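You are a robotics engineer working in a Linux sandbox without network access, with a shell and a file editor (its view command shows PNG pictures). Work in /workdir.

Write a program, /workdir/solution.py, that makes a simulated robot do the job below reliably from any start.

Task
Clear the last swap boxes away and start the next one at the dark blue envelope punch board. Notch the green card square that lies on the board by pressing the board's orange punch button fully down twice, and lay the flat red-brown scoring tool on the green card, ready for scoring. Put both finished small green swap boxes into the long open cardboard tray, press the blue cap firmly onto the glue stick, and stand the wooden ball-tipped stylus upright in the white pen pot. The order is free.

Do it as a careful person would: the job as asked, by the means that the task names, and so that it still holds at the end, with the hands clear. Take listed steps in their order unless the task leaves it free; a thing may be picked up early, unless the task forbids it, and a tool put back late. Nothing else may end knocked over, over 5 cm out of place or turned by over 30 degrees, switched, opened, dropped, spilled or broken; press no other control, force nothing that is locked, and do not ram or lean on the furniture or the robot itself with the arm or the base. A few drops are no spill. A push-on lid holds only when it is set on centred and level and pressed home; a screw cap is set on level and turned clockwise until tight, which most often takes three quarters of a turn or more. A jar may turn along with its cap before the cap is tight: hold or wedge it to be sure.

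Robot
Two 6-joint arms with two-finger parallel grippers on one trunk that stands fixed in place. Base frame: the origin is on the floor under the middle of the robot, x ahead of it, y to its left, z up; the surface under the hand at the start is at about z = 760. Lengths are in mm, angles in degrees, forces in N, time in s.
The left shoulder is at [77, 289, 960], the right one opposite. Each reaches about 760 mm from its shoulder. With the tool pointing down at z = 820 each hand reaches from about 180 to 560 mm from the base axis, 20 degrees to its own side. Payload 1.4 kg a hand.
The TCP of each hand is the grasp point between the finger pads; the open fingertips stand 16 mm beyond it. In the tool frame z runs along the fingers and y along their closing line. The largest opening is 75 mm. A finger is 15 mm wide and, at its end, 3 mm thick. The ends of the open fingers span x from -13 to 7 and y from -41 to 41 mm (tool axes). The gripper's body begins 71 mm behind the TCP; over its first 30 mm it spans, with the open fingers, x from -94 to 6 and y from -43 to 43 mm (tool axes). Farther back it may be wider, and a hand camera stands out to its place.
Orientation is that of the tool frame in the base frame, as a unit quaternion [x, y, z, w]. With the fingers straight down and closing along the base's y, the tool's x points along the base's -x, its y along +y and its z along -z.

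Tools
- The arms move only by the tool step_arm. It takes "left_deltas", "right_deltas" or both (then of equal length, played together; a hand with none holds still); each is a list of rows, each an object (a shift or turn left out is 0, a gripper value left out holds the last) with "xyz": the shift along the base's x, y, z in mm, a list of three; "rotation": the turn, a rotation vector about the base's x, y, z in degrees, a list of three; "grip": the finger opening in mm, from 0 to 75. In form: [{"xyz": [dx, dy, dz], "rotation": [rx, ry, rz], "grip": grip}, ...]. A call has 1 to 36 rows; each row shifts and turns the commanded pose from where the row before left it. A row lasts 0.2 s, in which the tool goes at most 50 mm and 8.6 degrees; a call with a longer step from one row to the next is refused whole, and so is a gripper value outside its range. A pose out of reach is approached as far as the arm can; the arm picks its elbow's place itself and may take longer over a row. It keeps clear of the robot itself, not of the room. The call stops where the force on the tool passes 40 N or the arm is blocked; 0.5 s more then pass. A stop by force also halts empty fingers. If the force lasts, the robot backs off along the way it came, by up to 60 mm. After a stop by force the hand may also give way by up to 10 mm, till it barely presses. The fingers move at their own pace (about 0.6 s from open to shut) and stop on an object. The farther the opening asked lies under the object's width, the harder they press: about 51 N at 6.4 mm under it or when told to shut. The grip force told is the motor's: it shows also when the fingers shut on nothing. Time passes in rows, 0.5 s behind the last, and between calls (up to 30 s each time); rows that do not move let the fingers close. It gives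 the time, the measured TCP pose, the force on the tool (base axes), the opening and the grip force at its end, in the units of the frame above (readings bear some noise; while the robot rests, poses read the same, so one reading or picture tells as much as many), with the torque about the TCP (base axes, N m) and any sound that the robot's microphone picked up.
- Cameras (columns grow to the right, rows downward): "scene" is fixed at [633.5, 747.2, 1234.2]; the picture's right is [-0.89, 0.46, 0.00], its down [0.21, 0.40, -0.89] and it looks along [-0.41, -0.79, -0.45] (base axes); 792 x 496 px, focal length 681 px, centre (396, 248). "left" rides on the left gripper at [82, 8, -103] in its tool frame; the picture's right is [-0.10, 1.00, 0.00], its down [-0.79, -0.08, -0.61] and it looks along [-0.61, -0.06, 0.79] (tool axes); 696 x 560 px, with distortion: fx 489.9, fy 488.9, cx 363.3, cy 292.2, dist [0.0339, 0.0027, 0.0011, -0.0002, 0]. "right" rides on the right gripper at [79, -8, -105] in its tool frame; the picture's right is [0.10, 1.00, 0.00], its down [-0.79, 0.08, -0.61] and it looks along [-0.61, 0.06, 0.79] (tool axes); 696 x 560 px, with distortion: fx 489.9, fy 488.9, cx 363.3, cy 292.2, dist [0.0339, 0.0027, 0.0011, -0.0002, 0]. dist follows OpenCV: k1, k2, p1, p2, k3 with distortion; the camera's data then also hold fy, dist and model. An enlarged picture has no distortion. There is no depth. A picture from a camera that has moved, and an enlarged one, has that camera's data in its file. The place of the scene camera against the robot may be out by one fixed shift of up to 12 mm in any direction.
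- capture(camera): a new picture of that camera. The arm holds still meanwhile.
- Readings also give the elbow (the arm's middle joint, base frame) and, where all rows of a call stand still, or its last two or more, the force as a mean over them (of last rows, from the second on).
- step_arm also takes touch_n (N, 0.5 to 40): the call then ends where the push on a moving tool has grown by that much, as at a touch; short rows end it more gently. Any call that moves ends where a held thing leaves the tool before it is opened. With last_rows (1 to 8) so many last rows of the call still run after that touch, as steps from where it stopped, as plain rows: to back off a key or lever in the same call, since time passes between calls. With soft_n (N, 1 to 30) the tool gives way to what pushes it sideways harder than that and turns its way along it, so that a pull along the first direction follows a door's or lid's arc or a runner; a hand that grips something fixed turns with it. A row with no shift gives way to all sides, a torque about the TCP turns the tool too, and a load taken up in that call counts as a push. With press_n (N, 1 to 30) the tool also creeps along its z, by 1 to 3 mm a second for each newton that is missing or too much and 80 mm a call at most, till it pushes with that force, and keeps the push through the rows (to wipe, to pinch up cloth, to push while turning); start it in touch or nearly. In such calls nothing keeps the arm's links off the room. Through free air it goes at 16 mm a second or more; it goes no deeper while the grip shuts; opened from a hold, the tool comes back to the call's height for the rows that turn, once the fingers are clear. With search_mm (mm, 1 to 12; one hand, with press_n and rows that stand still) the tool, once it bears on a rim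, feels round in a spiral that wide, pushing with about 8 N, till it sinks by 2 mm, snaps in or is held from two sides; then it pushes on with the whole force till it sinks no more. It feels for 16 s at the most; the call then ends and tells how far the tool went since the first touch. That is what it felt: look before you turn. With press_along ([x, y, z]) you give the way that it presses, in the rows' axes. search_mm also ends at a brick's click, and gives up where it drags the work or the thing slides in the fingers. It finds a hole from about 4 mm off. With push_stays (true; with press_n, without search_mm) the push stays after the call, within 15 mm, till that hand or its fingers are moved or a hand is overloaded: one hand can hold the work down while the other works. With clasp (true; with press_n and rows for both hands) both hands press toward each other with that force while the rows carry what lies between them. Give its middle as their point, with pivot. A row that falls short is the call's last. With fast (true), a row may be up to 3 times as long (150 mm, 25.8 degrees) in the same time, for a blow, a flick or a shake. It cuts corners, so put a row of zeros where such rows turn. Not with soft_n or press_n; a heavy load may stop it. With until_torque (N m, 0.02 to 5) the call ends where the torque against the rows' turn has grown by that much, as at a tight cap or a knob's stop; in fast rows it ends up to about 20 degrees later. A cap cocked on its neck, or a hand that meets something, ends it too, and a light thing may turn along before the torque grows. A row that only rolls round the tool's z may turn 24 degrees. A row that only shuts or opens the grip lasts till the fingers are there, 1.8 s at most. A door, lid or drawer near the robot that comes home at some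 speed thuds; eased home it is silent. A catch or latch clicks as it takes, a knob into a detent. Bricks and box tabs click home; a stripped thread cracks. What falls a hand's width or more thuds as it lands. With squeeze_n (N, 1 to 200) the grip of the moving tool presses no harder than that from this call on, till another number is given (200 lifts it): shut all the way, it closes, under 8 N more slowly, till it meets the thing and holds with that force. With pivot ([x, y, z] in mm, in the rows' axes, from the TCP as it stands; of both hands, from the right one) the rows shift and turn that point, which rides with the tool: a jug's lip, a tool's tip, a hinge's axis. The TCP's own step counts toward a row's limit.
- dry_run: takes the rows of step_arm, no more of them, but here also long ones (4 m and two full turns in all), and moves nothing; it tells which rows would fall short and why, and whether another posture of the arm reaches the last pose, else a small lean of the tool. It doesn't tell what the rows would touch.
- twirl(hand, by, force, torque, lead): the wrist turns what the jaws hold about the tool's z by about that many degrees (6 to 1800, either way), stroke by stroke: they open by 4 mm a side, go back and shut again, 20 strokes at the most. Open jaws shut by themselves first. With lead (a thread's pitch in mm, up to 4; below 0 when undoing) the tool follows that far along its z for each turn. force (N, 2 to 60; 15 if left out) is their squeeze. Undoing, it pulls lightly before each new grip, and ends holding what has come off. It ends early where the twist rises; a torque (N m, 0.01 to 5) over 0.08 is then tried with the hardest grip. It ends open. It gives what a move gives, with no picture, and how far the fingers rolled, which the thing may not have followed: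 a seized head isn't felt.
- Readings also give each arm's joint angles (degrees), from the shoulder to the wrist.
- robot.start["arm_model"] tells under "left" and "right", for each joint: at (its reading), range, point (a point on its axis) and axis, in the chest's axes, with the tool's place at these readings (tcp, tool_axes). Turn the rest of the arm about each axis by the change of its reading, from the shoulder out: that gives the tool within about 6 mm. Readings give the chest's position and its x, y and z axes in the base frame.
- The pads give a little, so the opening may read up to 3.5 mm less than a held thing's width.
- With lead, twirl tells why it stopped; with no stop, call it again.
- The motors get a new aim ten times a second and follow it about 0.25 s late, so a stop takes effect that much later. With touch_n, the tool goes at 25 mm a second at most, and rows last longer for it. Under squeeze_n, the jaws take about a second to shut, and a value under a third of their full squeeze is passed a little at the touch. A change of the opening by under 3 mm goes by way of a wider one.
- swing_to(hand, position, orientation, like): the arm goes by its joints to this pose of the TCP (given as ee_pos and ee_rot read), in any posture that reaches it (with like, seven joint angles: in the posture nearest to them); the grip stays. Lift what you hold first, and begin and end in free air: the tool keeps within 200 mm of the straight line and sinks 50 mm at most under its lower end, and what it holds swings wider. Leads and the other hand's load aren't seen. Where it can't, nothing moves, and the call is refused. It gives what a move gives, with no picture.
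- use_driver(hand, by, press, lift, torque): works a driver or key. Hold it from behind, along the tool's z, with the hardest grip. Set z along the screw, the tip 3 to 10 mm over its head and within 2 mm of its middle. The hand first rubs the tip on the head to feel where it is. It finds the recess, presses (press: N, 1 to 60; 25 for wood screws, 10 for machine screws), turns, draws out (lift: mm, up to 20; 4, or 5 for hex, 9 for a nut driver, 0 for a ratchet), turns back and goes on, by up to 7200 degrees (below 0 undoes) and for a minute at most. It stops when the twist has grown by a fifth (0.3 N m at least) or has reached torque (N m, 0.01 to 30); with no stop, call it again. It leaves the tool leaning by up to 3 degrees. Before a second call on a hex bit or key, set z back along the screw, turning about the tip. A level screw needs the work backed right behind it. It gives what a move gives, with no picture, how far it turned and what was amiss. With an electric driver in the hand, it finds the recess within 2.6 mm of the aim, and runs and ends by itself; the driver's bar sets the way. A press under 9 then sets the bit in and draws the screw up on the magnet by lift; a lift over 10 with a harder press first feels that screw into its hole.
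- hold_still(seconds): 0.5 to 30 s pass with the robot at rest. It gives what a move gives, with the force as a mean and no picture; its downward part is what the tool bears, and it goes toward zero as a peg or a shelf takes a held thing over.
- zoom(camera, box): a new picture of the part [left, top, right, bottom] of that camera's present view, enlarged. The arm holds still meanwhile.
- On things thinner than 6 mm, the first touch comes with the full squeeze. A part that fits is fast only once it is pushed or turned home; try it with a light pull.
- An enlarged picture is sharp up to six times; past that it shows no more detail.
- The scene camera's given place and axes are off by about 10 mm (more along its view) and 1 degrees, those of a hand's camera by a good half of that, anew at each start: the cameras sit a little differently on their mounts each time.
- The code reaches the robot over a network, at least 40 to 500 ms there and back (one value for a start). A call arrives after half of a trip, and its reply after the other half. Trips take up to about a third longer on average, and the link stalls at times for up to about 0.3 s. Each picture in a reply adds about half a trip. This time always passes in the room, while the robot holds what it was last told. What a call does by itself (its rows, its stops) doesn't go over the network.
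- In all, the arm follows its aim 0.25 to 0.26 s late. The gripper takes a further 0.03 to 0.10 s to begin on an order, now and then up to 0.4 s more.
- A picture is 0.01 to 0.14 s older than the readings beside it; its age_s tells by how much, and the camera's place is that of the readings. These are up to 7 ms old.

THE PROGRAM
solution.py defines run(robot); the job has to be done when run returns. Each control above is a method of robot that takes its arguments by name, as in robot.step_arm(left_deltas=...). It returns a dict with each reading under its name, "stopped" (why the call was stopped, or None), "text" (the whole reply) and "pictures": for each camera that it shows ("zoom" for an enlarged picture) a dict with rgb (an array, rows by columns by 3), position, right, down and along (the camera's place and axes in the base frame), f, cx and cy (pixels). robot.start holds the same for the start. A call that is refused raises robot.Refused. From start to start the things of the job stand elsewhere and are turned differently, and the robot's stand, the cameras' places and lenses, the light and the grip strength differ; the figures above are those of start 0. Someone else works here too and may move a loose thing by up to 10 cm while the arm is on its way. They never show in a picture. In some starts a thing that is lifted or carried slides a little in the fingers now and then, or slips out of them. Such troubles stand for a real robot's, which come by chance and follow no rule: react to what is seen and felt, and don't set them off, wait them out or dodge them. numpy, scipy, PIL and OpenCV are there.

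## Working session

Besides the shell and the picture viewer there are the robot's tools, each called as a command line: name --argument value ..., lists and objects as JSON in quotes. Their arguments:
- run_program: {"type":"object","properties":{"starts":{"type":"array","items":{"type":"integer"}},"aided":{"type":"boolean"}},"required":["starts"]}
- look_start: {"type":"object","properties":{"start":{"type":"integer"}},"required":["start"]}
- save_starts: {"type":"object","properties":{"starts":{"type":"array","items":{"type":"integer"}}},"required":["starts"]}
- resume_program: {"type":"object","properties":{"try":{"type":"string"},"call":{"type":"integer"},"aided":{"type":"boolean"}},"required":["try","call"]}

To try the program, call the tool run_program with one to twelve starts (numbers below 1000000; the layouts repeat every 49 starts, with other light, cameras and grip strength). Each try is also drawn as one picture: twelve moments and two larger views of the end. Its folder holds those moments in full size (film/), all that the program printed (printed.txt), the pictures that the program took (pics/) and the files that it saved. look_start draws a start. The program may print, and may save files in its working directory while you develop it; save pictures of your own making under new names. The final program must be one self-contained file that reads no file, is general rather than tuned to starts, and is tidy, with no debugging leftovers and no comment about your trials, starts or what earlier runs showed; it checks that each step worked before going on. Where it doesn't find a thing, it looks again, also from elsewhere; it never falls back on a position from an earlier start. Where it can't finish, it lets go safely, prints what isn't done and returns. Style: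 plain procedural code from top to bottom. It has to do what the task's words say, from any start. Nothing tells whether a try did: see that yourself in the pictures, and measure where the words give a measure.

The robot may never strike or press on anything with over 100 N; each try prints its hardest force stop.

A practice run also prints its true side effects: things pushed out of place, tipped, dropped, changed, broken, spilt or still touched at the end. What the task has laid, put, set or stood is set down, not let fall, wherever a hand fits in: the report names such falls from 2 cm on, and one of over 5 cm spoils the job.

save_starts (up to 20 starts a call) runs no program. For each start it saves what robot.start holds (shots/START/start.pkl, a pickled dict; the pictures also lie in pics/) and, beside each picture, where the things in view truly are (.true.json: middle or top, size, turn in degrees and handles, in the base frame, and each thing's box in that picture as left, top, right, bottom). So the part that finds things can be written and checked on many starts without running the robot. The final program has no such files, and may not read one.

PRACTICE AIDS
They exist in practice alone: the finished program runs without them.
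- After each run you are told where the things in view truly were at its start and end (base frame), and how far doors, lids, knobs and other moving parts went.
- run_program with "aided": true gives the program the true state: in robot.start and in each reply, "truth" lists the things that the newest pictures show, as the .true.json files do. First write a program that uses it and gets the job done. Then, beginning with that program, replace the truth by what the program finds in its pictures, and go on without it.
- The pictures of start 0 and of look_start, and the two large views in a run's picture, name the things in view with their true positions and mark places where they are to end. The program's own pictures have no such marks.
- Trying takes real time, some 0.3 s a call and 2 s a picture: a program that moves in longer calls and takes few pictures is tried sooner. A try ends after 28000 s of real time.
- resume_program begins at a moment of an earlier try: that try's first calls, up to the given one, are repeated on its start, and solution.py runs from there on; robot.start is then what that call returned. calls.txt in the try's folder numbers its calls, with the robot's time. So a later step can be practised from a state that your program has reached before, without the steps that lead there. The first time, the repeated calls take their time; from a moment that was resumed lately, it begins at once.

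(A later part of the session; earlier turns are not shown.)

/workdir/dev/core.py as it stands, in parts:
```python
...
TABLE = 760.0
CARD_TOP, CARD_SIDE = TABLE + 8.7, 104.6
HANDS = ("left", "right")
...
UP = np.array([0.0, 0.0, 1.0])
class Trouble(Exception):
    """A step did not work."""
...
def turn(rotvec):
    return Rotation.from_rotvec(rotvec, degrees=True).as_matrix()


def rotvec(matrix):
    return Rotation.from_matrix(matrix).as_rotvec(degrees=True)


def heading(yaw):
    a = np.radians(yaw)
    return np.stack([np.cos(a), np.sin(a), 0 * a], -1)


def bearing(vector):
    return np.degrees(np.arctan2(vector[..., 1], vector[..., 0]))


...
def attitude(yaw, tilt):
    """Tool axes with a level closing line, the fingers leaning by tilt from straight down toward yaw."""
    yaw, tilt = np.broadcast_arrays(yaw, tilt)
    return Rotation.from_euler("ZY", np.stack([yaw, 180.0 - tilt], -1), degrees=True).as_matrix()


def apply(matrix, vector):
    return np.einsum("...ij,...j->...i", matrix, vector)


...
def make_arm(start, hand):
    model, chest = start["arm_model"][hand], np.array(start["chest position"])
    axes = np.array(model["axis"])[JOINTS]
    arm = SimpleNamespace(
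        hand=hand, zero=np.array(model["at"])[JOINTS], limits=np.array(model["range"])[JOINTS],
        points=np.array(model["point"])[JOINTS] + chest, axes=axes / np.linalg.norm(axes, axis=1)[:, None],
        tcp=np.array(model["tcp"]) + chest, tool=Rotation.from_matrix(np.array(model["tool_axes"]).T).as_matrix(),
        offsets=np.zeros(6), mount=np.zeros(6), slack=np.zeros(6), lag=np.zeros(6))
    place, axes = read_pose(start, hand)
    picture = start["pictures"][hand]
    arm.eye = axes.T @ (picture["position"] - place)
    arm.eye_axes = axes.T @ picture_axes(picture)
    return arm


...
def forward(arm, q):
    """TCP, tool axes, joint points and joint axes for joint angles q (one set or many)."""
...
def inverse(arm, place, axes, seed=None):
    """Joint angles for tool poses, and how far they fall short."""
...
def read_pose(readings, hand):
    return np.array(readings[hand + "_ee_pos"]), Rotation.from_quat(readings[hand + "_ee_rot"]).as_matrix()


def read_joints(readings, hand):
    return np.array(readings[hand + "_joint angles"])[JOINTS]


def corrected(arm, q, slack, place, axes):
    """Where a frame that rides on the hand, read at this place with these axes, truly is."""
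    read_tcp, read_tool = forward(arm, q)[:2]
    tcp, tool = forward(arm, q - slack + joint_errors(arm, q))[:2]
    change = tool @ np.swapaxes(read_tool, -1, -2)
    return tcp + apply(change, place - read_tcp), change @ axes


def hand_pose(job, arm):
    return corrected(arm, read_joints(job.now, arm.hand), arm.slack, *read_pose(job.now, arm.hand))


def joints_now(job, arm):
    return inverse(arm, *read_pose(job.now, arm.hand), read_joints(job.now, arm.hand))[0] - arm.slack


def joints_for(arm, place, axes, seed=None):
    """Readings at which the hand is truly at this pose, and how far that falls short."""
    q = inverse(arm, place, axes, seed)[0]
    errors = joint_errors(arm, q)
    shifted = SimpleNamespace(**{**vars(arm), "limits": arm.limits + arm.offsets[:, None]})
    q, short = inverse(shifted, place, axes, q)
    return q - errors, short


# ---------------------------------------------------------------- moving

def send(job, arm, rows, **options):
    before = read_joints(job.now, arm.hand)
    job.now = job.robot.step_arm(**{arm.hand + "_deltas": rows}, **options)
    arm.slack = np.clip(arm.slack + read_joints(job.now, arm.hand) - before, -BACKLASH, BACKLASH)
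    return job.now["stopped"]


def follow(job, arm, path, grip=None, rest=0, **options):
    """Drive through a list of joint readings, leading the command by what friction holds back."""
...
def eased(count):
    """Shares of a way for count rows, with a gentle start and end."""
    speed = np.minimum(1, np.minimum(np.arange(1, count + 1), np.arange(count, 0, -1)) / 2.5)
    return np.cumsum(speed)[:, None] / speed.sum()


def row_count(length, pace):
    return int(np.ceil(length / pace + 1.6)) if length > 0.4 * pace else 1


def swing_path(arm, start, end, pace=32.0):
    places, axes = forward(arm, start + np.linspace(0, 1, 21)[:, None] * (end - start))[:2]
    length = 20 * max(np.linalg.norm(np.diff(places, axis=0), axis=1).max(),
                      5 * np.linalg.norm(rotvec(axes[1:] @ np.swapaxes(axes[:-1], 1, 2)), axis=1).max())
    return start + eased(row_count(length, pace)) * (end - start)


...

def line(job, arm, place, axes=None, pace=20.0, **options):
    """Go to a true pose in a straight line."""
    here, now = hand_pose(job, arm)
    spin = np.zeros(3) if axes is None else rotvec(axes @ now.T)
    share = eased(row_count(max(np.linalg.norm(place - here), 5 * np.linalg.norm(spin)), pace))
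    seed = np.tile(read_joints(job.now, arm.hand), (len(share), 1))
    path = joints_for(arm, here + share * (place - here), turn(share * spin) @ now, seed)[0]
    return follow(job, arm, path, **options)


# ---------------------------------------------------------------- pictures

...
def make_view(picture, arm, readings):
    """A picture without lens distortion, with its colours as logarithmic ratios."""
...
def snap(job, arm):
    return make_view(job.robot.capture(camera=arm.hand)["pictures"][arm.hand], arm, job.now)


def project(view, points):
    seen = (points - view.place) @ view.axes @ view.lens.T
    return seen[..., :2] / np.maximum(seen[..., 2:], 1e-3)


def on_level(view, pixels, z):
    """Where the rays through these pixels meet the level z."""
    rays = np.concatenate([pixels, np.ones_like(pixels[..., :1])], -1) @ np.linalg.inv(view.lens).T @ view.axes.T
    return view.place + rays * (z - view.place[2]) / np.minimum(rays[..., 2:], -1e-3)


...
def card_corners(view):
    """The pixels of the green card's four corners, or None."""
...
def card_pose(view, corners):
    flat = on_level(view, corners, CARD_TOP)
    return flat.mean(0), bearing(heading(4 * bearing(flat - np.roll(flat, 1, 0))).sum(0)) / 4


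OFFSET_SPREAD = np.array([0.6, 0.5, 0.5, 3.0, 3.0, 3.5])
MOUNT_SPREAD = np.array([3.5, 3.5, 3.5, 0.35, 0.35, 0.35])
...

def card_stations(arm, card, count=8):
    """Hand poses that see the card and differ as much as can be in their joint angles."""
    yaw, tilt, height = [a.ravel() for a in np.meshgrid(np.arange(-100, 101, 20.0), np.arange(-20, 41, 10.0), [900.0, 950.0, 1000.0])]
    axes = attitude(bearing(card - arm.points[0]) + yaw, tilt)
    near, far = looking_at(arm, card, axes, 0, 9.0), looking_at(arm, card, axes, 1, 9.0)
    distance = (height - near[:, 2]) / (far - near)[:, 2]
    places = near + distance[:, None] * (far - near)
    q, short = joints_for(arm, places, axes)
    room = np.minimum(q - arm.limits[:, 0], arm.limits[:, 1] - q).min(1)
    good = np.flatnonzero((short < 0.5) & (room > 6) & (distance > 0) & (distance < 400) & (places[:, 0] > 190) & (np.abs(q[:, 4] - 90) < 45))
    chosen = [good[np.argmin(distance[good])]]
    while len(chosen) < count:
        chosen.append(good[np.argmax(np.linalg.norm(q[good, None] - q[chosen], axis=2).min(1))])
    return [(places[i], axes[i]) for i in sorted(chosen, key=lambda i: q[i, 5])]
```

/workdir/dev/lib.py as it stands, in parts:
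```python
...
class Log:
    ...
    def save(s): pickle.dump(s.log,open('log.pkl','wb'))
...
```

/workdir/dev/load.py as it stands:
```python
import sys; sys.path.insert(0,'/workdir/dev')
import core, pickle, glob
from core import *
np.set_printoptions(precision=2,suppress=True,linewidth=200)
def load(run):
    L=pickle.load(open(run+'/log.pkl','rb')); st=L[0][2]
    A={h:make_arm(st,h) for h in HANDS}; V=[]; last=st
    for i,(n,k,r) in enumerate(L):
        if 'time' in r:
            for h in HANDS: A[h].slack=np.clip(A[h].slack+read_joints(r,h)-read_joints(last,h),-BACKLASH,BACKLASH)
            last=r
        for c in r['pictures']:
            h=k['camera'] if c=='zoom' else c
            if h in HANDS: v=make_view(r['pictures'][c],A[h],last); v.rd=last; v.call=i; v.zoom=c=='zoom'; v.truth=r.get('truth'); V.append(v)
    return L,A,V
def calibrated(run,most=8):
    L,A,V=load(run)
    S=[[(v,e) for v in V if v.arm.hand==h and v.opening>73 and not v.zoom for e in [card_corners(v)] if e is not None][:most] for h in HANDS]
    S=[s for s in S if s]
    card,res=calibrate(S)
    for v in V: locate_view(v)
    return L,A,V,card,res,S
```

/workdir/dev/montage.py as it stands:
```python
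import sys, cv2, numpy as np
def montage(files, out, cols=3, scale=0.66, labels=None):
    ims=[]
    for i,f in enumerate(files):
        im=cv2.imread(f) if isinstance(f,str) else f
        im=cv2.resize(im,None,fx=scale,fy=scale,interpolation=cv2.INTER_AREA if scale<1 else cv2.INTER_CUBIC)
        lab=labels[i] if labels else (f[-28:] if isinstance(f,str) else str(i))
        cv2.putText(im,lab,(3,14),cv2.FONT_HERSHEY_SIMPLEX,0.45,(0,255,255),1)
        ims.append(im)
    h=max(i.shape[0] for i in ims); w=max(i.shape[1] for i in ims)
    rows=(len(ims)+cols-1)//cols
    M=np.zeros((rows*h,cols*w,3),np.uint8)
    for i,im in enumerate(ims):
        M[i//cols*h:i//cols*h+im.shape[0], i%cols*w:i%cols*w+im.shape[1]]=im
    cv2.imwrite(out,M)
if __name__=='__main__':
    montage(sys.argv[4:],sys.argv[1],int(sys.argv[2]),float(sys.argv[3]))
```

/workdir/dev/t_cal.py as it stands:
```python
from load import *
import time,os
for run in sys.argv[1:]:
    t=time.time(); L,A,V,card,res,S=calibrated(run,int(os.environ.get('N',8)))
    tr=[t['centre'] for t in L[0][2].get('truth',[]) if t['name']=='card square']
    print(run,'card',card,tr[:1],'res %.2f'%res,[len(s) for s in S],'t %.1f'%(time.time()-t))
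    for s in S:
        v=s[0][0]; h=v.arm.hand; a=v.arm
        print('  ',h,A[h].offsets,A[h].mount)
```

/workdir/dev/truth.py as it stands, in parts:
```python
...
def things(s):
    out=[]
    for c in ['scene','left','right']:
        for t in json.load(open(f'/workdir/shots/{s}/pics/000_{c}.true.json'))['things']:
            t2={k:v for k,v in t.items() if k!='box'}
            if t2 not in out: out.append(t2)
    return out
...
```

```bash
cd /workdir/runs/008_start34/pics; python3 ../../../dev/montage.py /workdir/view/m1.png 3 0.75 048_left.png 054_left.png 132_right.png 138_right.png 150_right.png 208_zoom.png 211_zoom.png 213_zoom.png; cd /workdir/dev; cat > t_truth.py <<'E'
from load import *
def held(run):
    L,A,V,card,res,S=calibrated(run); D={}
    for h,n in (('left','swap box'),('right','glue stick cap')):
        W=[]
        for v in V:
            if v.arm.hand!=h or v.opening>70 or not v.truth: continue
            t=[t for t in v.truth if t['name']==n and t['centre'][2]>800]
            if t: v.t=t[0]; W.append(v)
        D[h]=W
    return L,A,V,card,S,D
if __name__=='__main__':
  for run in sys.argv[1:]:
    L,A,V,card,S,D=held(run)
    for h,W in D.items():
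        a=A[h]; q,sl=map(np.array,zip(*[(v.q,v.slack) for v in W])); pl,ax=map(np.array,zip(*[read_pose(v.rd,h) for v in W])); P=np.array([v.t['centre'] for v in W])
        print(h,len(W),W[0].t,'cal',a.offsets)
        for name,pr in (('offs',[5]*6+[20]*3+[1e-4]*6+[1e-6]*5),('+base',[5]*6+[20]*3+[20]*3+[2,2,1e-4]+[1e-6]*5),('+sag',[5]*6+[20]*3+[1e-4]*6+[.01]*5),('all',[5]*6+[20]*3+[20]*3+[2,2,1e-4]+[.01]*5)):
            pr=np.array(pr); S0=np.array([0, 0.0008, 0.0015, 0.006, 0.006, 0])
            def err(x):
                a.offsets=x[:6]; core.SAG=S0+np.r_[x[15:20],0]; p,r=corrected(a,q,sl,pl,ax); b=a.points[0]
                return (p+r@x[6:9]-b)@turn(x[12:15]).T+b+x[9:12]-P
            s=least_squares(lambda x:np.r_[err(x*pr).ravel()/.4,x],np.zeros(20)); x=s.x*pr; sd=np.sqrt(np.diag(np.linalg.inv(s.jac.T@s.jac)))*pr
            print('  ',name,'rms',np.sqrt((err(x)**2).mean(0)),'off',x[:6],'obj',x[6:9].round(1),'base',x[9:12].round(1),x[12:14],'sag',(1000*core.SAG).round(1))
        print('    sd',sd[:15],1000*sd[15:])
E
python3 t_truth.py ../runs/008_start34
```

```text
left 30 {'name': 'swap box', 'centre': [383.0, 299.0, 903.0], 'size': [54.0, 36.0, 19.0], 'yaw': -91.0, 'tilt': 15, 'foot_top_z': [889.0, 917.0]} cal [ 0.69  0.36  0.18  0.06 -1.33 -1.85]
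   offs rms [0.95 1.54 1.48] off [-0.52 -0.56  0.01 -0.22 -1.33  6.42] obj [5.4 6.5 9.4] base [ 0. -0. -0.] [ 0. -0.] sag [-0.   0.8  1.5  6.   6.   0. ]
   +base rms [0.63 0.48 1.14] off [-0.42  0.12 -0.41  0.97 -1.28  1.74] obj [5.7 2.4 8.4] base [ 4.   0.1 -3.2] [ 0.29 -0.82] sag [-0.   0.8  1.5  6.   6.   0. ]
   +sag rms [0.87 1.5  1.43] off [-0.53 -0.06 -0.62  0.46 -1.38  5.63] obj [ 5.2  5.8 11. ] base [ 0. -0. -0.] [ 0. -0.] sag [ 0.  -0.1  1.6  9.1 29.8  0. ]
   all rms [0.55 0.45 1.08] off [-0.43 -0.09  0.67  1.11 -1.28  1.36] obj [5.7 2.1 9.8] base [ 4.4  0.  -3. ] [ 0.24 -0.93] sag [-0.   1.3 -2.9 12.7 18.7  0. ]
    sd [0.04 0.32 0.22 0.17 0.09 4.59 0.23 3.99 1.33 0.2  0.2  1.48 0.04 0.16 0.  ] [10.    0.43  0.98  2.99  7.67]
right 30 {'name': 'glue stick cap', 'centre': [409.0, -379.0, 905.0], 'size': [26.0, 25.0, 28.0], 'yaw': -172.0, 'tilt': 23, 'foot_top_z': [886.0, 925.0]} cal [-1.5   0.66  0.61  3.21  0.51  1.69]
   offs rms [4.03 6.17 2.29] off [ -0.54   0.38  -2.04   2.76  -0.28 -11.76] obj [ 1.1  9.5 12.8] base [ 0.  0. -0.] [-0. -0.] sag [-0.   0.8  1.5  6.   6.   0. ]
   +base rms [0.72 0.46 0.76] off [ 0.11 -0.15 -0.79  4.86  0.47  1.42] obj [-0.2 -0.2  5.3] base [17.3 -0.7 -6.7] [-0.19 -0.56] sag [-0.   0.8  1.5  6.   6.   0. ]
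   +sag rms [3.72 6.23 1.44] off [ -0.53   1.    -6.41   3.94  -0.4  -17.28] obj [ 0.1 13.3 17.5] base [0. 0. 0.] [-0. -0.] sag [-0.  -1.2 13.6  9.2 21.3  0. ]
   all rms [0.61 0.4  0.57] off [0.11 0.44 0.56 5.26 0.49 1.19] obj [-0.2  0.1  5.2] base [17.8 -0.6 -6.2] [-0.23 -0.39] sag [ 0.   0.  -5.  12.5 12.9  0. ]
    sd [0.04 0.34 0.22 0.16 0.1  4.6  0.17 3.51 1.21 0.18 0.18 1.42 0.03 0.09 0.  ] [10.    0.45  0.79  2.49  7.44]
```

View /workdir/view/m1.png

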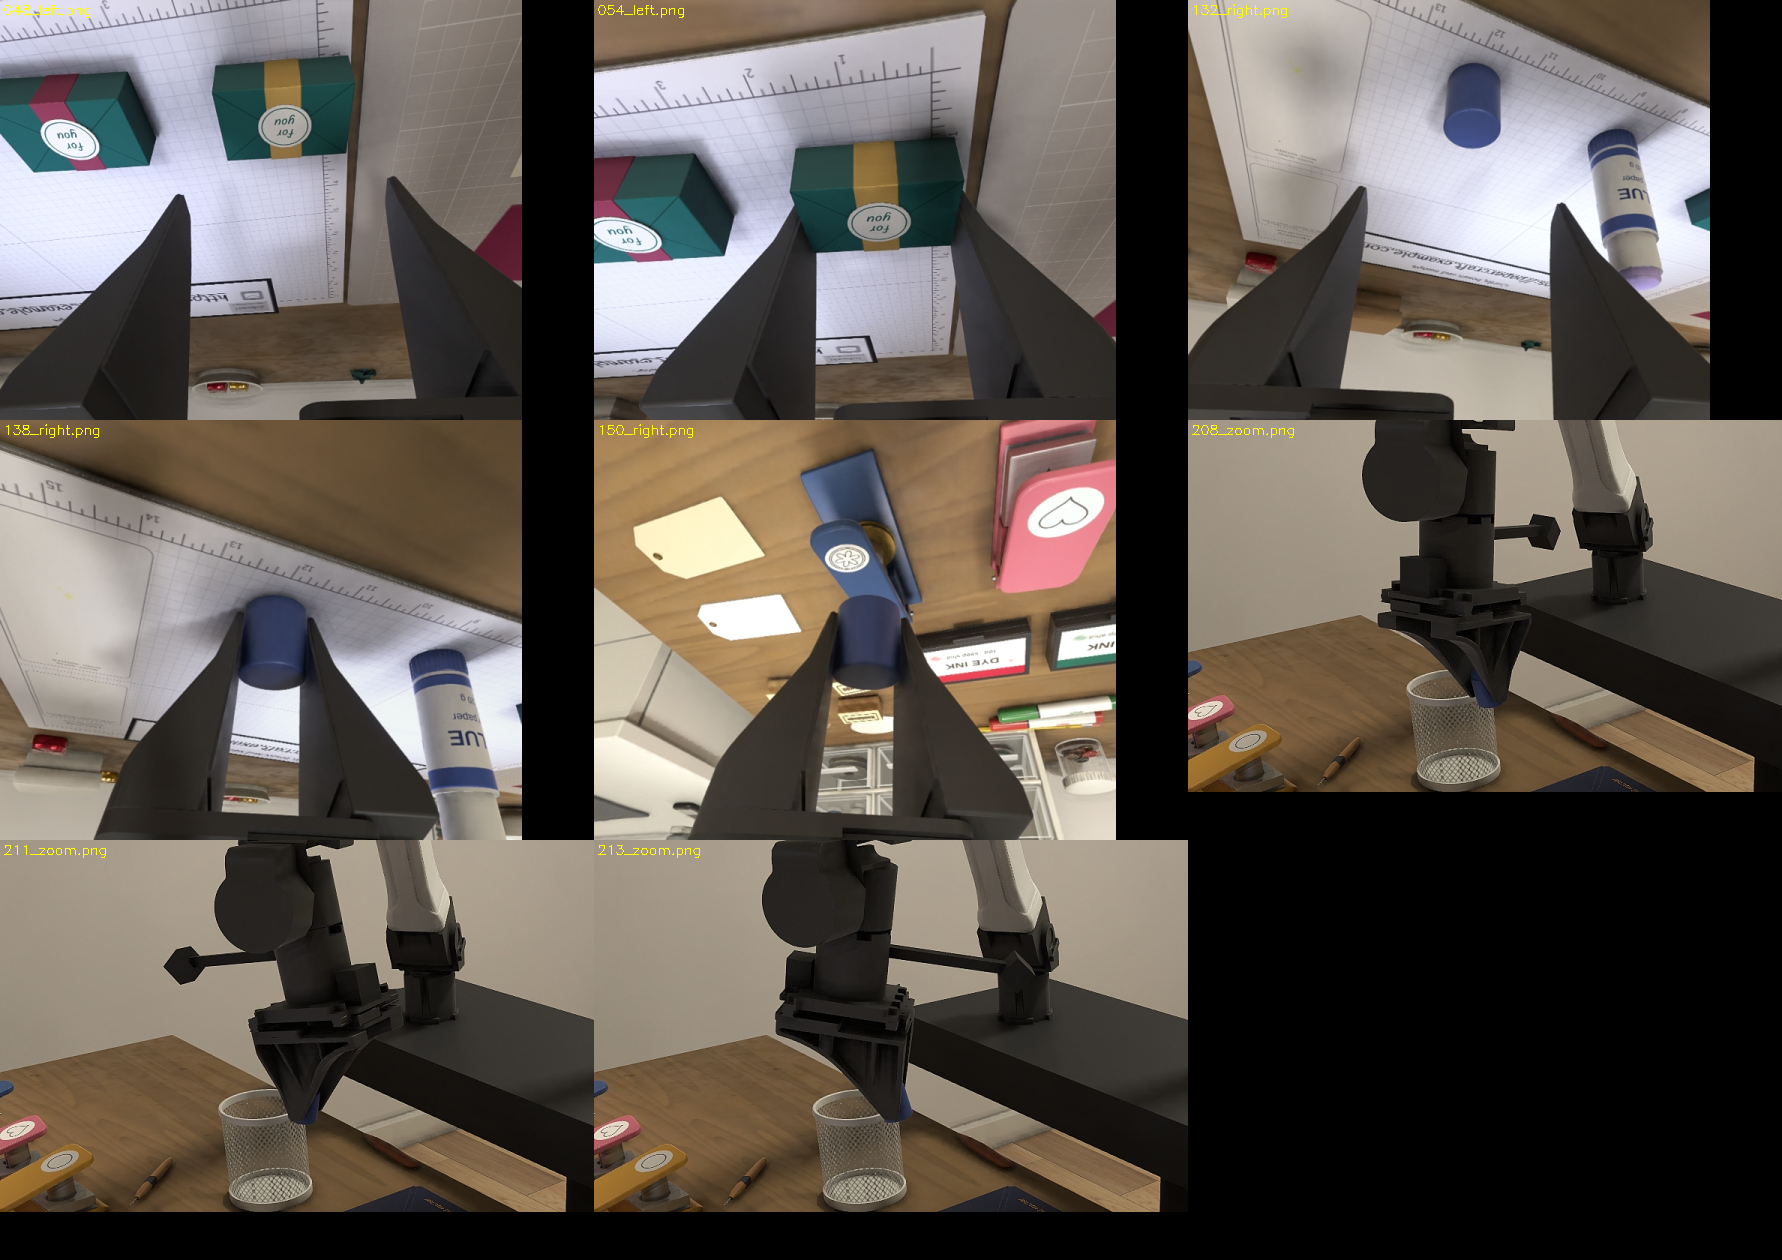

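```bash
cd /workdir/dev; python3 - <<'E'
s=open('core.py').read()
s=s.replace("offsets=np.zeros(6), mount=np.zeros(6), slack","offsets=np.zeros(6), mount=np.zeros(6), foot=np.zeros(6), slack")
s=s.replace('''    change = tool @ np.swapaxes(read_tool, -1, -2)
    return tcp + apply(change, place - read_tcp), change @ axes
''','''    change, lean = tool @ np.swapaxes(read_tool, -1, -2), turn(arm.foot[3:])
    return arm.points[0] + arm.foot[:3] + (tcp + apply(change, place - read_tcp) - arm.points[0]) @ lean.T, lean @ change @ axes
''')
s=s.replace('''    q = inverse(arm, place, axes, seed)[0]
    errors''','''    lean = turn(arm.foot[3:])
    place, axes = arm.points[0] + (place - arm.points[0] - arm.foot[:3]) @ lean, lean.T @ axes
    q = inverse(arm, place, axes, seed)[0]
    errors''')
a=s.index('OFFSET_SPREAD = '); b=s.index('def card_stations')
s=s[:a]+'''SPREAD = np.array([0.001, 0.4, 0.5, 3.0, 3.0, 3.5, 3.5, 3.5, 3.5, 0.35, 0.35, 0.35, 4.0, 1.0, 3.0, 0.15, 0.2, 0.3])
SIDE_SPREAD = 0.3
SHIFT_SIGMA, SHAPE_SIGMA = 0.5, 0.2


def set_errors(arm, x):
    """Joint offsets, camera mount and foot pose; the foot takes up the wrist's offsets, as the TCP reads about true."""
    side = np.sign(arm.points[0][1])
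    arm.offsets, arm.mount = x[:6], x[6:12]
    arm.foot = x[12:] + [3.7 * x[3], 0, -4.0, 0.22 * side, -0.8, -0.3 * side * x[4]]


def calibrate(sightings):
    """Fit the arms' joint offsets, camera mounts and feet to every picture of the card."""
    arms = [seen[0][0].arm for seen in sightings]
    spread = np.r_[np.tile(SPREAD, len(arms)), 30, 30, 20, SIDE_SPREAD]
    middles, yaws = zip(*[card_pose(*one) for seen in sightings for one in seen])
    guess = np.r_[np.median(middles, 0)[:2], bearing(heading(4 * np.array(yaws)).sum(0)) / 4, CARD_SIDE]

    def misses(x):
        card_x, card_y, yaw, side = guess + (x * spread)[-4:]
        out = []
        for arm, own, seen in zip(arms, (x * spread)[:-4].reshape(len(arms), -1), sightings):
            set_errors(arm, own)
            views, corners = zip(*seen)
            places, axes = corrected(arm, *map(np.array, zip(*[(view.q, view.slack, *view.read) for view in views])))
            flat = np.array([on_level(SimpleNamespace(lens=views[0].lens, place=place + rot @ own[6:9],
                                                      axes=rot @ turn(own[9:12])), pixels, CARD_TOP)
                             for place, rot, pixels in zip(places, axes, corners)])
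            local = ((flat - [card_x, card_y, 0]) @ turn(yaw * UP))[..., :2]
            miss = local - np.sign(local - local.mean(1, keepdims=True)) * side / 2
            shift = miss.mean(1, keepdims=True)
            out += [(shift / SHIFT_SIGMA / 2).ravel(), ((miss - shift) / SHAPE_SIGMA).ravel()]
        return np.concatenate(out)

    x = np.zeros(len(spread))
    for scale in (30.0, 2.0):
        x = least_squares(lambda x: np.r_[np.arcsinh(misses(x) / scale) * scale, x], x, max_nfev=25).x
    return guess + (x * spread)[-4:], np.sqrt(np.mean(misses(x) ** 2))


'''+s[b:]
s=s.replace("TABLE + 8.7, 104.6","TABLE + 8.7, 104.35").replace("(shift / SHIFT_SIGMA / 2)","(shift / SHIFT_SIGMA)")
open('core.py','w').write(s)
E
sed -i 's/A\[h\].offsets,A\[h\].mount)/A[h].offsets,A[h].mount,A[h].foot)/' t_cal.py
python3 t_cal.py ../runs/007* ../runs/008*; N=40 python3 t_cal.py ../runs/005*
cat > t_truth2.py <<'E'
from t_truth import *
for run in sys.argv[1:]:
    L,A,V,card,S,D=held(run)
    for h,W in D.items():
        a=A[h]; q,sl=map(np.array,zip(*[(v.q,v.slack) for v in W])); pl,ax=map(np.array,zip(*[read_pose(v.rd,h) for v in W])); P=np.array([v.t['centre'] for v in W])
        p,r=corrected(a,q,sl,pl,ax)
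        def err(x): return (p+r@x[:3]-[335,0,0])@turn(x[6]*UP).T+[335,0,0]+x[3:6]-P
        s=least_squares(lambda x:err(x).ravel(),np.zeros(7)); print(h,'rms',np.sqrt((err(s.x)**2).mean(0)),'max',abs(err(s.x)).max(0),'obj',s.x[:3],'shift,yaw',s.x[3:])
        v=[v for v in V if v.arm.hand==h and v.opening<70][0]; p0,r0=corrected(a,v.q,v.slack,*read_pose(v.rd,h))
        t=min((t for t in v.truth if t['name']==W[0].t['name']),key=lambda t:np.linalg.norm(t['centre']-p0)); x=s.x
        print('    at grasp: miss',(p0+r0@x[:3]-[335,0,0])@turn(x[6]*UP).T+[335,0,0]+x[3:6]-t['centre'],t['tilt'])
        up=r0.T@UP; print('    tilt model-true',np.round(np.degrees(np.arccos(abs(r@up)[:,2]))-[v.t['tilt'] for v in W],1))
E
python3 t_truth2.py ../runs/008_start34
```

```text
../runs/007_start11 card [285.81  51.15  -0.01 104.25] [[285.0, 50.0, 768.0]] res 0.72 [6, 6] t 4.9
   left [-0.    0.29 -0.96  0.11  1.92 -1.37] [ 1.53  2.64  0.76 -0.09  0.15  0.09] [-1.5  -0.95 -0.64  0.21 -0.86 -0.53]
   right [-0.    0.22 -0.54  3.26  1.15  1.51] [-2.65 -5.37  2.78  0.25  0.21  0.25] [13.75  0.96 -4.46 -0.24 -0.8   0.17]
../runs/007_start4 card [385.17  99.58   0.07 104.28] [[385.0, 100.0, 768.0]] res 0.67 [8, 2] t 5.1
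   left [-0.    0.2  -0.54 -0.15 -1.45  0.8 ] [ 4.42 -3.36  2.57  0.2   0.08 -0.06] [-2.16  0.25 -0.49  0.27 -0.78  0.61]
   right [-0.   -0.12 -0.03  2.72 -1.49  1.16] [-2.7  -0.98 -1.5  -0.07 -0.07  0.03] [11.61 -0.25 -3.79 -0.19 -0.8  -0.71]
../runs/007_start5 card [385.21  96.23  -0.02 104.26] [[385.0, 100.0, 768.0]] res 0.69 [8, 2] t 3.7
   left [-0.    0.22 -0.63  0.21 -1.65  1.1 ] [-1.29  1.41  1.3   0.6  -0.16 -0.1 ] [-0.83  0.17 -0.95  0.29 -0.72  0.61]
   right [-0.   -0.33  0.01  2.28  2.85 -1.56] [-3.01  5.48 -1.47 -0.04 -0.08  0.  ] [ 9.99 -0.16 -1.96 -0.18 -0.85  0.65]
../runs/007_start8 card [337.02  49.34  -0.43 104.33] [[335.0, 50.0, 768.0]] res 0.77 [4, 5] t 4.1
   left [-0.   -0.   -0.52 -4.74  2.7   5.98] [-3.45 -0.74 -3.41 -0.06 -0.01  0.01] [-17.4    0.36   4.37   0.12  -0.79  -0.47]
   right [-0.    0.15 -0.53  0.93 -0.34 -0.6 ] [-2.19  6.03 -0.9   0.41 -0.31 -0.19] [ 3.13 -0.35  0.14 -0.28 -0.84 -0.41]
../runs/008_start34 card [332.4   49.93  -0.21 104.26] [[335.0, 50.0, 768.0]] res 0.79 [8, 7] t 8.6
   left [ 0.    0.38  0.04  0.2  -1.37 -1.6 ] [-3.48 -4.14  5.24 -0.29 -0.56 -0.31] [ 0.17  1.15  1.07  0.43 -0.89  0.42]
   right [-0.   -0.2   0.11  3.96  0.37  1.93] [-0.13 -3.68 -5.47  0.16 -0.02  0.01] [15.34 -1.14 -5.1  -0.26 -0.51  0.09]
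../runs/005_start2 card [335.37  -4.23  -0.08 104.19] [[335.0, 0.0, 768.0]] res 0.90 [1, 23] t 7.6
   left [ 0.   -0.33 -0.43 -3.51 -1.73 -1.58] [-4.94  2.42 -4.34 -0.03 -0.1   0.07] [-15.09  -0.37  -0.28   0.2   -0.88   0.27]
   right [ 0.    0.28 -0.11  1.29  0.67 -7.53] [-0.12 -0.15 -0.6  -0.14  0.16  0.03] [ 6.99  0.39 -3.45 -0.33 -1.02  0.31]
left rms [0.73 0.64 1.27] max [2.98 1.69 2.39] obj [ 5.92 -0.48  8.58] shift,yaw [ 3.21 -0.8  -0.97  0.02]
    at grasp: miss [-0.14  0.62 -3.27] 0
    tilt model-true [ 0.1  0.6 -0.3 -0.3  2.8  3.2 -3.7  4.1  3.7  3.3  2.4 -2.8  2.7 -3.4 -4.   3.3 -3.1 -3.1  2.6 -2.4 -2.9  0.1 -3.5 -3.4 -1.5 -6.1  6.3 -6.4 -7.1  6.2]
right rms [0.88 0.55 0.76] max [3.97 1.25 2.02] obj [-0.47 -0.45  5.13] shift,yaw [2.29 0.23 2.06 0.03]
    at grasp: miss [ 0.66 -0.4   0.64] 1
    tilt model-true [-0.3 -0.2 -0.3  0.5 -0.3 -0.3  0.4  0.1 -0.3  0.3 -0.8  0.2  0.3 -0.5 -0.3 -0.5 -0.4 -0.6  0.2  0.4 -0.   0.3 -0.4  0.2  0.  -0.  -0.2  0.1 -0.4  0.4]
```

```bash
cd /workdir/dev
cat > t_hand.py <<'E'
from load import *
from montage import montage
L,A,V,card,res,S=calibrated('../runs/008_start34')
a=A['right']; ims=[]
def box(x,y,z): return np.array([(i,j,k) for i in x for j in y for k in z],float)
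for n,k,r in L:
    if n!='zoom': continue
    v=make_view(r['pictures']['zoom'],None,None); rd=r['readings']; p,R=corrected(a,read_joints(rd,'right'),np.zeros(6),*read_pose(rd,'right'))
    im=(255*(v.rgb[...,::-1]/255.)**.45).astype(np.uint8).copy()
    v.place=v.place+v.axes@[float(sys.argv[1]),float(sys.argv[2]),0]
    def draw(P,c):
        u=project(v,p+P@R.T).astype(int)
        for i in range(8):
            for b in (1,2,4):
                if i<i^b: cv2.line(im,tuple(u[i]),tuple(u[i^b]),c,1)
    draw(box((-94,6),(-43,43),(-71,-101)),(0,255,0))
    draw(box((-13,7),(-16,16),(16,0)),(0,255,255))
    e=a.eye+a.eye_axes@a.mount[:3]; draw(box((-13,13),(-13,13),(0,-26))@a.eye_axes.T+e,(0,0,255))
    draw(box((60,125),(-330,330),(850,890))@R-p@R,(255,0,0))
    ims.append(im)
montage(ims,'../view/m1.png',2,1.0)
E
python3 t_hand.py 0 0
```

```text
(no output)
```

View /workdir/view/m1.png

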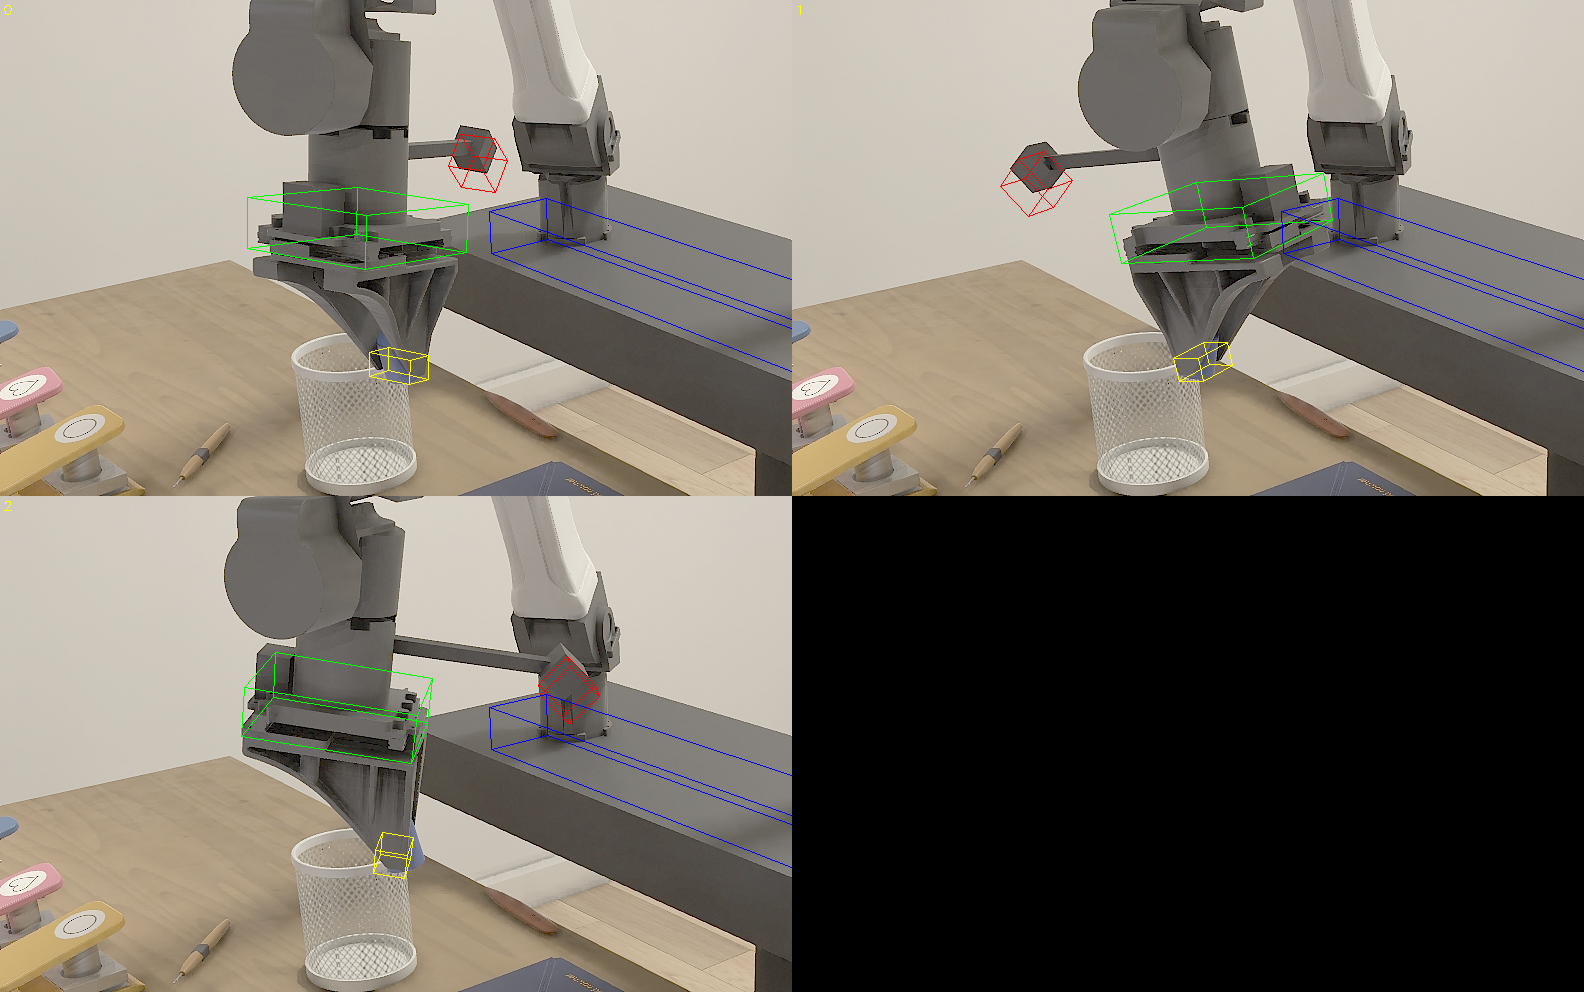

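```bash
cd /workdir/dev; python3 - <<'E'
from load import *
L=pickle.load(open('../runs/008_start34/log.pkl','rb'))
v=[make_view(r['pictures']['zoom'],None,None) for n,k,r in L if n=='zoom'][0]
for z in (840,853,865): print(z,on_level(v,np.array([[470,243.],[790,395],[575,240],[612,187]]),z).round(0).tolist())
for z in (790,800,810): print(z,on_level(v,np.array([[430,295.],[790,480]]),z).round(0).tolist())
st=pickle.load(open('../shots/0/start.pkl','rb')); v=make_view(st['pictures']['scene'],None,None)
for z in (840,853,865): print(z,on_level(v,np.array([[697,343.],[400,147],[665,258]]),z).round(0).tolist())
print(project(v,np.array([[145,450,853.],[145,450,800.]])))
E
```

```text
840 [[103.0, -398.0, 840.0], [141.0, 64.0, 840.0], [21.0, -338.0, 840.0], [-133.0, -467.0, 840.0]]
853 [[127.0, -362.0, 853.0], [163.0, 84.0, 853.0], [47.0, -304.0, 853.0], [-102.0, -429.0, 853.0]]
865 [[148.0, -329.0, 865.0], [184.0, 103.0, 865.0], [72.0, -273.0, 865.0], [-73.0, -394.0, 865.0]]
790 [[140.0, -419.0, 790.0], [166.0, 91.0, 790.0]]
800 [[155.0, -394.0, 800.0], [181.0, 104.0, 800.0]]
810 [[170.0, -369.0, 810.0], [195.0, 117.0, 810.0]]
840 [[106.0, 380.0, 840.0], [88.0, -303.0, 840.0], [-6.0, 231.0, 840.0]]
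853 [[124.0, 392.0, 853.0], [106.0, -268.0, 853.0], [15.0, 248.0, 853.0]]
865 [[140.0, 403.0, 865.0], [123.0, -236.0, 865.0], [34.0, 264.0, 865.0]]
[[732.46 382.82]
 [719.69 428.79]]
```

```bash
cd /workdir/dev; python3 - <<'E'
s=open('core.py').read()
a=s.index('def swing_path'); b=s.index('def line(')
s=s[:a]+'''def paced(arm, path, pace=32.0):
    """A path of joint readings, cut into rows of a length that the arm can follow."""
    places, axes = forward(arm, path)[:2]
    steps = np.maximum(np.linalg.norm(np.diff(places, axis=0), axis=1),
                       5 * np.linalg.norm(rotvec(axes[1:] @ np.swapaxes(axes[:-1], 1, 2)), axis=1))
    way = np.r_[0, np.cumsum(steps + 1e-6)]
    shares = eased(row_count(way[-1], pace))[:, 0]
    return np.column_stack([np.interp(shares * way[-1], way, angles) for angles in path.T])


def swing(job, arm, place, axes, **options):
    """Go to a true pose by the joints, in an arc that is high enough to clear what stands on the table."""
    end, short = joints_for(arm, place, axes)
    if short > 2:
        raise Trouble("out of reach")
    start, share = joints_now(job, arm), np.linspace(0, 1, 41)[:, None]
    best, most = None, -np.inf
    for rise in (0, 4, 8, 14, 22, 32):
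        arc = np.minimum(1, 5 * np.minimum(share, 1 - share))
        along = share if rise < 8 else np.clip(1.25 * share - 0.125, 0, 1)
        path = np.clip(start + along * (end - start) - arc * [0, rise, 0.3 * rise, -rise, 0, 0], *arm.limits.T)
        room = clearance(job, *true_pose(arm, path), job.now[arm.hand + "_opening"], load=arm.load)
        spare = (room - np.minimum(25 * arc[:, 0], 0.8 * min(room[0], room[-1]) + 25 * arc[:, 0] - 5)).min()
        if spare > most:
            best, most = path, spare
        if spare >= 0:
            break
    return follow(job, arm, paced(arm, best), **options)


'''+s[b:]
s=s.replace('''def hand_pose(job''','''def true_pose(arm, q):
    return corrected(arm, q, 0.0, *forward(arm, q)[:2])


def hand_pose(job''')
s=s.replace("lag=np.zeros(6))\n    place","lag=np.zeros(6), load=0.0)\n    place")
a=s.index('# ---------------------------------------------------------------- moving')
s=s[:a]+'''# ---------------------------------------------------------------- room for the hand

BODY = np.array([(x, y, -88, 25) for x in (-14, -44, -74) for y in (-24, 24)]
                + [(-44, 0, -135, 40), (-44, 0, -190, 55), (25, 0, -120, 12), (55, 0, -118, 14), (88, 0, -114, 30)], float)
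FINGER_BALLS = np.array([(-3, 2, 7, 6), (-4, 3, -7, 9), (-9, 5, -25, 13), (-5, 8, -46, 13), (-28, 8, -46, 16),
                         (-5, 12, -62, 13), (-35, 12, -62, 13), (-66, 12, -62, 14)], float)
POSTS = {"pot": (42, 104), "stick": (14, 88), "cap": (14, 33), "box": (30, 24), "button": (26, 34), "card": (90, 14)}


def obstacles(job, skip):
    """The known things as upright cylinders: x, y, radius, top."""
    posts = [(60.0, y, 55.0, 1010.0) for y in (-300.0, 300.0)]
    for name, thing in job.things.items():
        kind = name.split()[-1]
        if kind in POSTS and name not in skip:
            posts.append((*thing.place[:2], POSTS[kind][0], TABLE + POSTS[kind][1]))
        if kind == "tray":
            posts += [(x, y, 2.0, TABLE + 28) for x, y, _ in placed(outline(197, 127, 10.0), thing)]
    return np.array(posts)


def outline(length, width, step):
    """Points round a level rectangle."""
    corners = np.array([(1, 1, 0), (-1, 1, 0), (-1, -1, 0), (1, -1, 0), (1, 1, 0)]) * [length / 2, width / 2, 0]
    return np.vstack([np.linspace(a, b, int(np.linalg.norm(b - a) / step), endpoint=False) for a, b in zip(corners, corners[1:])])


def placed(points, thing):
    return thing.place + points @ turn(thing.yaw * UP).T


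def clearance(job, places, axes, opening, skip=(), load=0.0):
    """How far the hand, with a load of that radius, stays from the table, the stand and the known things."""
    fingers = FINGER_BALLS + [0, opening / 2, 0, 0]
    balls = np.vstack([BODY, fingers, fingers * [1, -1, 1, 1], [0, 0, 10, load]])
    middles = places[:, None] + np.einsum("nij,bj->nbi", axes, balls[:, :3])
    posts = obstacles(job, skip)
    aside = np.linalg.norm(middles[:, :, None, :2] - posts[:, :2], axis=-1) - posts[:, 2]
    above = middles[:, :, None, 2] - posts[:, 3]
    gaps = (np.hypot(np.maximum(aside, 0), np.maximum(above, 0)) + np.minimum(np.maximum(aside, above), 0)).min(-1)
    stand = np.linalg.norm(np.maximum(np.abs(middles) - [140, 410, TABLE + 100], 0), axis=-1)
    room = np.minimum(gaps, stand) - balls[:, 3]
    return np.minimum(room.min(1), (middles[:, :len(BODY), 2] - BODY[:, 3] - TABLE - 5).min(1))


def choose(job, arm, poses, liking, opening, skip=()):
    """Of many ways to do a step, each a row of the poses, the one with most room and best liked: index, score."""
    room = np.full(len(liking), 14.0)
    for places, axes in poses:
        live = np.flatnonzero(room > 1)
        if len(live):
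            room[live] = np.minimum(room[live], clearance(job, places[live], axes[live], opening, skip))
            live = np.flatnonzero(room > 1)
        if len(live):
            q, short = joints_for(arm, places[live], axes[live])
            spare = np.minimum(q - arm.limits[:, 0] - [0, 0, 8, 0, 10, 0], arm.limits[:, 1] - q - [0, 0, 8, 0, 10, 0]).min(1)
            room[live] = np.minimum(room[live], np.where(short < 0.5, 1.5 * spare, -1))
    score = np.where(room > 1, room + liking, -np.inf)
    return score.argmax(), score.max()


def combinations(*values):
    return [grid.ravel() for grid in np.meshgrid(*values)]


'''+s[a:]
s=s.replace('''# ---------------------------------------------------------------- pictures''','''def settle(job, arm, place, axes, tolerance=1.0, tries=4):
    """Creep up to a true pose against the joints' friction."""
    for _ in range(tries):
        if np.linalg.norm(hand_pose(job, arm)[0] - place) < tolerance:
            break
        line(job, arm, place, axes, rest=1)


# ---------------------------------------------------------------- pictures''')
open('core.py','w').write(s)
E
cat > aided.py <<'E'
import sys,pickle,os
from core import *
from lib import Log
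np.set_printoptions(precision=1,suppress=True,linewidth=200)
NAMES={'orange punch button':'button','cardboard tray':'tray','glue stick':'stick','glue stick cap':'cap','scoring tool':'tool','ball stylus':'stylus','pen pot':'pot','card square':'card','swap box':'box'}
def truths(r):
    T={}
    for t in sorted((t for t in r['truth'] if 'centre' in t),key=lambda t:-t['centre'][1]):
        if t['name'] not in NAMES or (t['name']=='card square' and t['centre'][2]<766): continue
        n=NAMES[t['name']]
        if n=='box': n='second box' if 'first box' in T else 'first box'
        T[n]=SimpleNamespace(place=np.array(t['centre']),yaw=t.get('yaw',0),t=t)
    return T
park={'left':np.array([260,400,980.]),'right':np.array([260,-400,980.])}
def home(job,arm,**k): swing(job,arm,park[arm.hand],attitude(20 if arm.hand=='left' else -20,0),**k)
def begin(robot,state=None):
    rb=Log(robot); job=SimpleNamespace(robot=rb,now=rb.start)
    job.out=open('out.txt','w',buffering=1)
    if state:
        job.arms,job.things,job.shift=pickle.load(open(state,'rb')); return job
    A=job.arms={h:make_arm(rb.start,h) for h in HANDS}; job.things=truths(rb.start)
    c=job.things['card'].place*[1,1,0]+CARD_TOP*UP
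    home(job,A['left']); S=[]
    for h in ('right','left'):
        arm=A[h]; seen=[]
        for p,ax in card_stations(arm,c):
            s=swing(job,arm,p,ax,rest=1); v=snap(job,arm); k=card_corners(v)
            if k is not None: seen.append((v,k))
        S.append(seen); home(job,arm)
    card,res=calibrate(S); print(card,res,[len(s) for s in S],[(a.offsets,a.mount,a.foot) for a in A.values()],file=job.out)
    job.shift=np.r_[card[:2]-c[:2],0]
    for t in job.things.values(): t.place=t.place+job.shift
    pickle.dump((job.arms,job.things,job.shift),open('state.pkl','wb')); print('calls',len(rb.log)-1,file=job.out)
    return job
def tell(job,arm,*more):
    p,R=hand_pose(job,arm); n=job.now; h=arm.hand
    snd=[l for l in n['text'].split('\n') if 'sound' in l or 'heard' in l]
    print(*more,p,'tilt %.1f'%np.degrees(np.arccos(-R[2,2])),'F',np.array(n.get(h+'_mean force',n[h+'_wrist_force'])),'o',n[h+'_opening'],n['stopped'] or '',*snd,file=job.out)
def see(job,cam): return truths(job.robot.capture(camera=cam))
E
cat > ../solution.py <<'E'
import sys; sys.path.insert(0,'/workdir/dev')
from aided import *
def run(robot):
    job=begin(robot); arm=job.arms['right']; T=job.things
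    for tilt in (0,35,-12):
        ax=attitude(0,tilt); p=np.array([330,-330,785.])
        swing(job,arm,p+60*UP,ax,grip=0); line(job,arm,p+5*UP,ax); line(job,arm,p,ax,rest=2); tell(job,arm,'table',tilt)
        for i in range(8):
            send(job,arm,[{'xyz':[0,0,-3]},{},{}]); tell(job,arm,785-3*i-3)
        send(job,arm,[{'xyz':[0,0,12]}]*4); 
    p=T['button'].place*[1,1,0]+815*UP; ax=attitude(45,10)
    swing(job,arm,p+40*UP,ax); line(job,arm,p,ax,rest=1); settle(job,arm,p,ax); tell(job,arm,'button',p)
    for i in range(12):
        send(job,arm,[{'xyz':[0,0,-3]},{},{}]); t=see(job,'right'); tell(job,arm,812-3*i,t['button'].t['now'] if 'button' in t else None)
    print(job.now['text'],file=job.out)
    send(job,arm,[{'xyz':[0,0,12]}]*6); print(job.now['text'],file=job.out)
    home(job,arm); job.robot.save()
E
```

```text
(no output)
```

run_program --starts '[34]' --aided true

```text
start 34: the program ran to its end; ended at 148 s after 103 calls; force stops 0; side effects: none; picture: runs/009_start34/film.png
truly, at the start (base frame, mm): orange punch button middle [399.0, 50.0, 787.0], slid to -0.0 (shut 0.0, open 8.0); swap box middle [549.0, 215.0, 773.0], turned -90.0 degrees; cardboard tray top [296.0, 332.0, 764.0], turned -174.0 degrees; swap box middle [549.0, 125.0, 773.0], turned -90.0 degrees; glue stick middle [549.0, 15.0, 804.0], turned -90.0 degrees; scoring tool middle [213.0, -185.0, 763.0], turned -96.0 degrees; card square middle [335.0, 50.0, 768.0]; ball stylus middle [444.0, -280.0, 764.0], turned 44.0 degrees; pen pot top [362.0, -179.0, 764.0], turned -97.0 degrees; pen pot middle [362.0, -179.0, 809.0], turned -97.0 degrees; envelope punch board middle [341.0, 49.0, 771.0], turned -90.0 degrees; cardboard tray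 middle [296.0, 332.0, 774.0], turned -174.0 degrees; glue stick cap middle [550.0, -70.0, 778.0], turned -90.0 degrees; circle punch lever middle [547.0, -276.0, 802.0], turned to -0.0 degrees (shut 0.0, open 7.0); circle punch middle [553.0, -275.0, 775.0], turned -86.0 degrees; heart punch lever middle [554.0, -385.0, 803.0], turned to -0.0 degrees (shut 0.0, open 7.0)
truly, at the end (base frame, mm): orange punch button middle [399.0, 50.0, 787.0], slid to -0.0 (shut 0.0, open 8.0); swap box middle [549.0, 215.0, 773.0], turned -90.0 degrees; cardboard tray top [296.0, 332.0, 764.0], turned -174.0 degrees; swap box middle [549.0, 125.0, 773.0], turned -90.0 degrees; glue stick middle [549.0, 15.0, 804.0], turned -90.0 degrees; scoring tool middle [213.0, -185.0, 763.0], turned -96.0 degrees; card square middle [335.0, 50.0, 768.0]; ball stylus middle [444.0, -280.0, 764.0], turned 44.0 degrees; pen pot top [362.0, -179.0, 764.0], turned -97.0 degrees; cardboard tray middle [296.0, 332.0, 774.0], turned -174.0 degrees; pen pot middle [362.0, -179.0, 809.0], turned -97.0 degrees; heart punch lever middle [554.0, -385.0, 803.0], turned to -0.0 degrees (shut 0.0, open 7.0); circle punch lever middle [547.0, -276.0, 802.0], turned to -0.0 degrees (shut 0.0, open 7.0); flower embosser lever middle [563.0, -501.0, 808.0], turned to -0.0 degrees (shut 0.0, open 7.0); card square middle [554.0, 386.0, 763.0]; heart punch middle [558.0, -385.0, 775.0], turned -95.0 degrees
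truly, parts that move: orange punch button slides from 0 (shut) to 8 (open) mm: -0 at the start, -0 to 0.6 on the way, -0 at the end; circle punch lever turns from 0 (shut) to 7 (open) degrees: -0 at the start, -0 to -0 on the way, -0 at the end; heart punch lever turns from 0 (shut) to 7 (open) degrees: -0 at the start, -0 to -0 on the way, -0 at the end; kitchen scale tare button slides from 0 (shut) to 2 (open) mm: -0 at the start, -0 to -0 on the way, -0 at the end; flower embosser lever turns from 0 (shut) to 7 (open) degrees: -0 at the start, -0 to -0 on the way, -0 at the end
```

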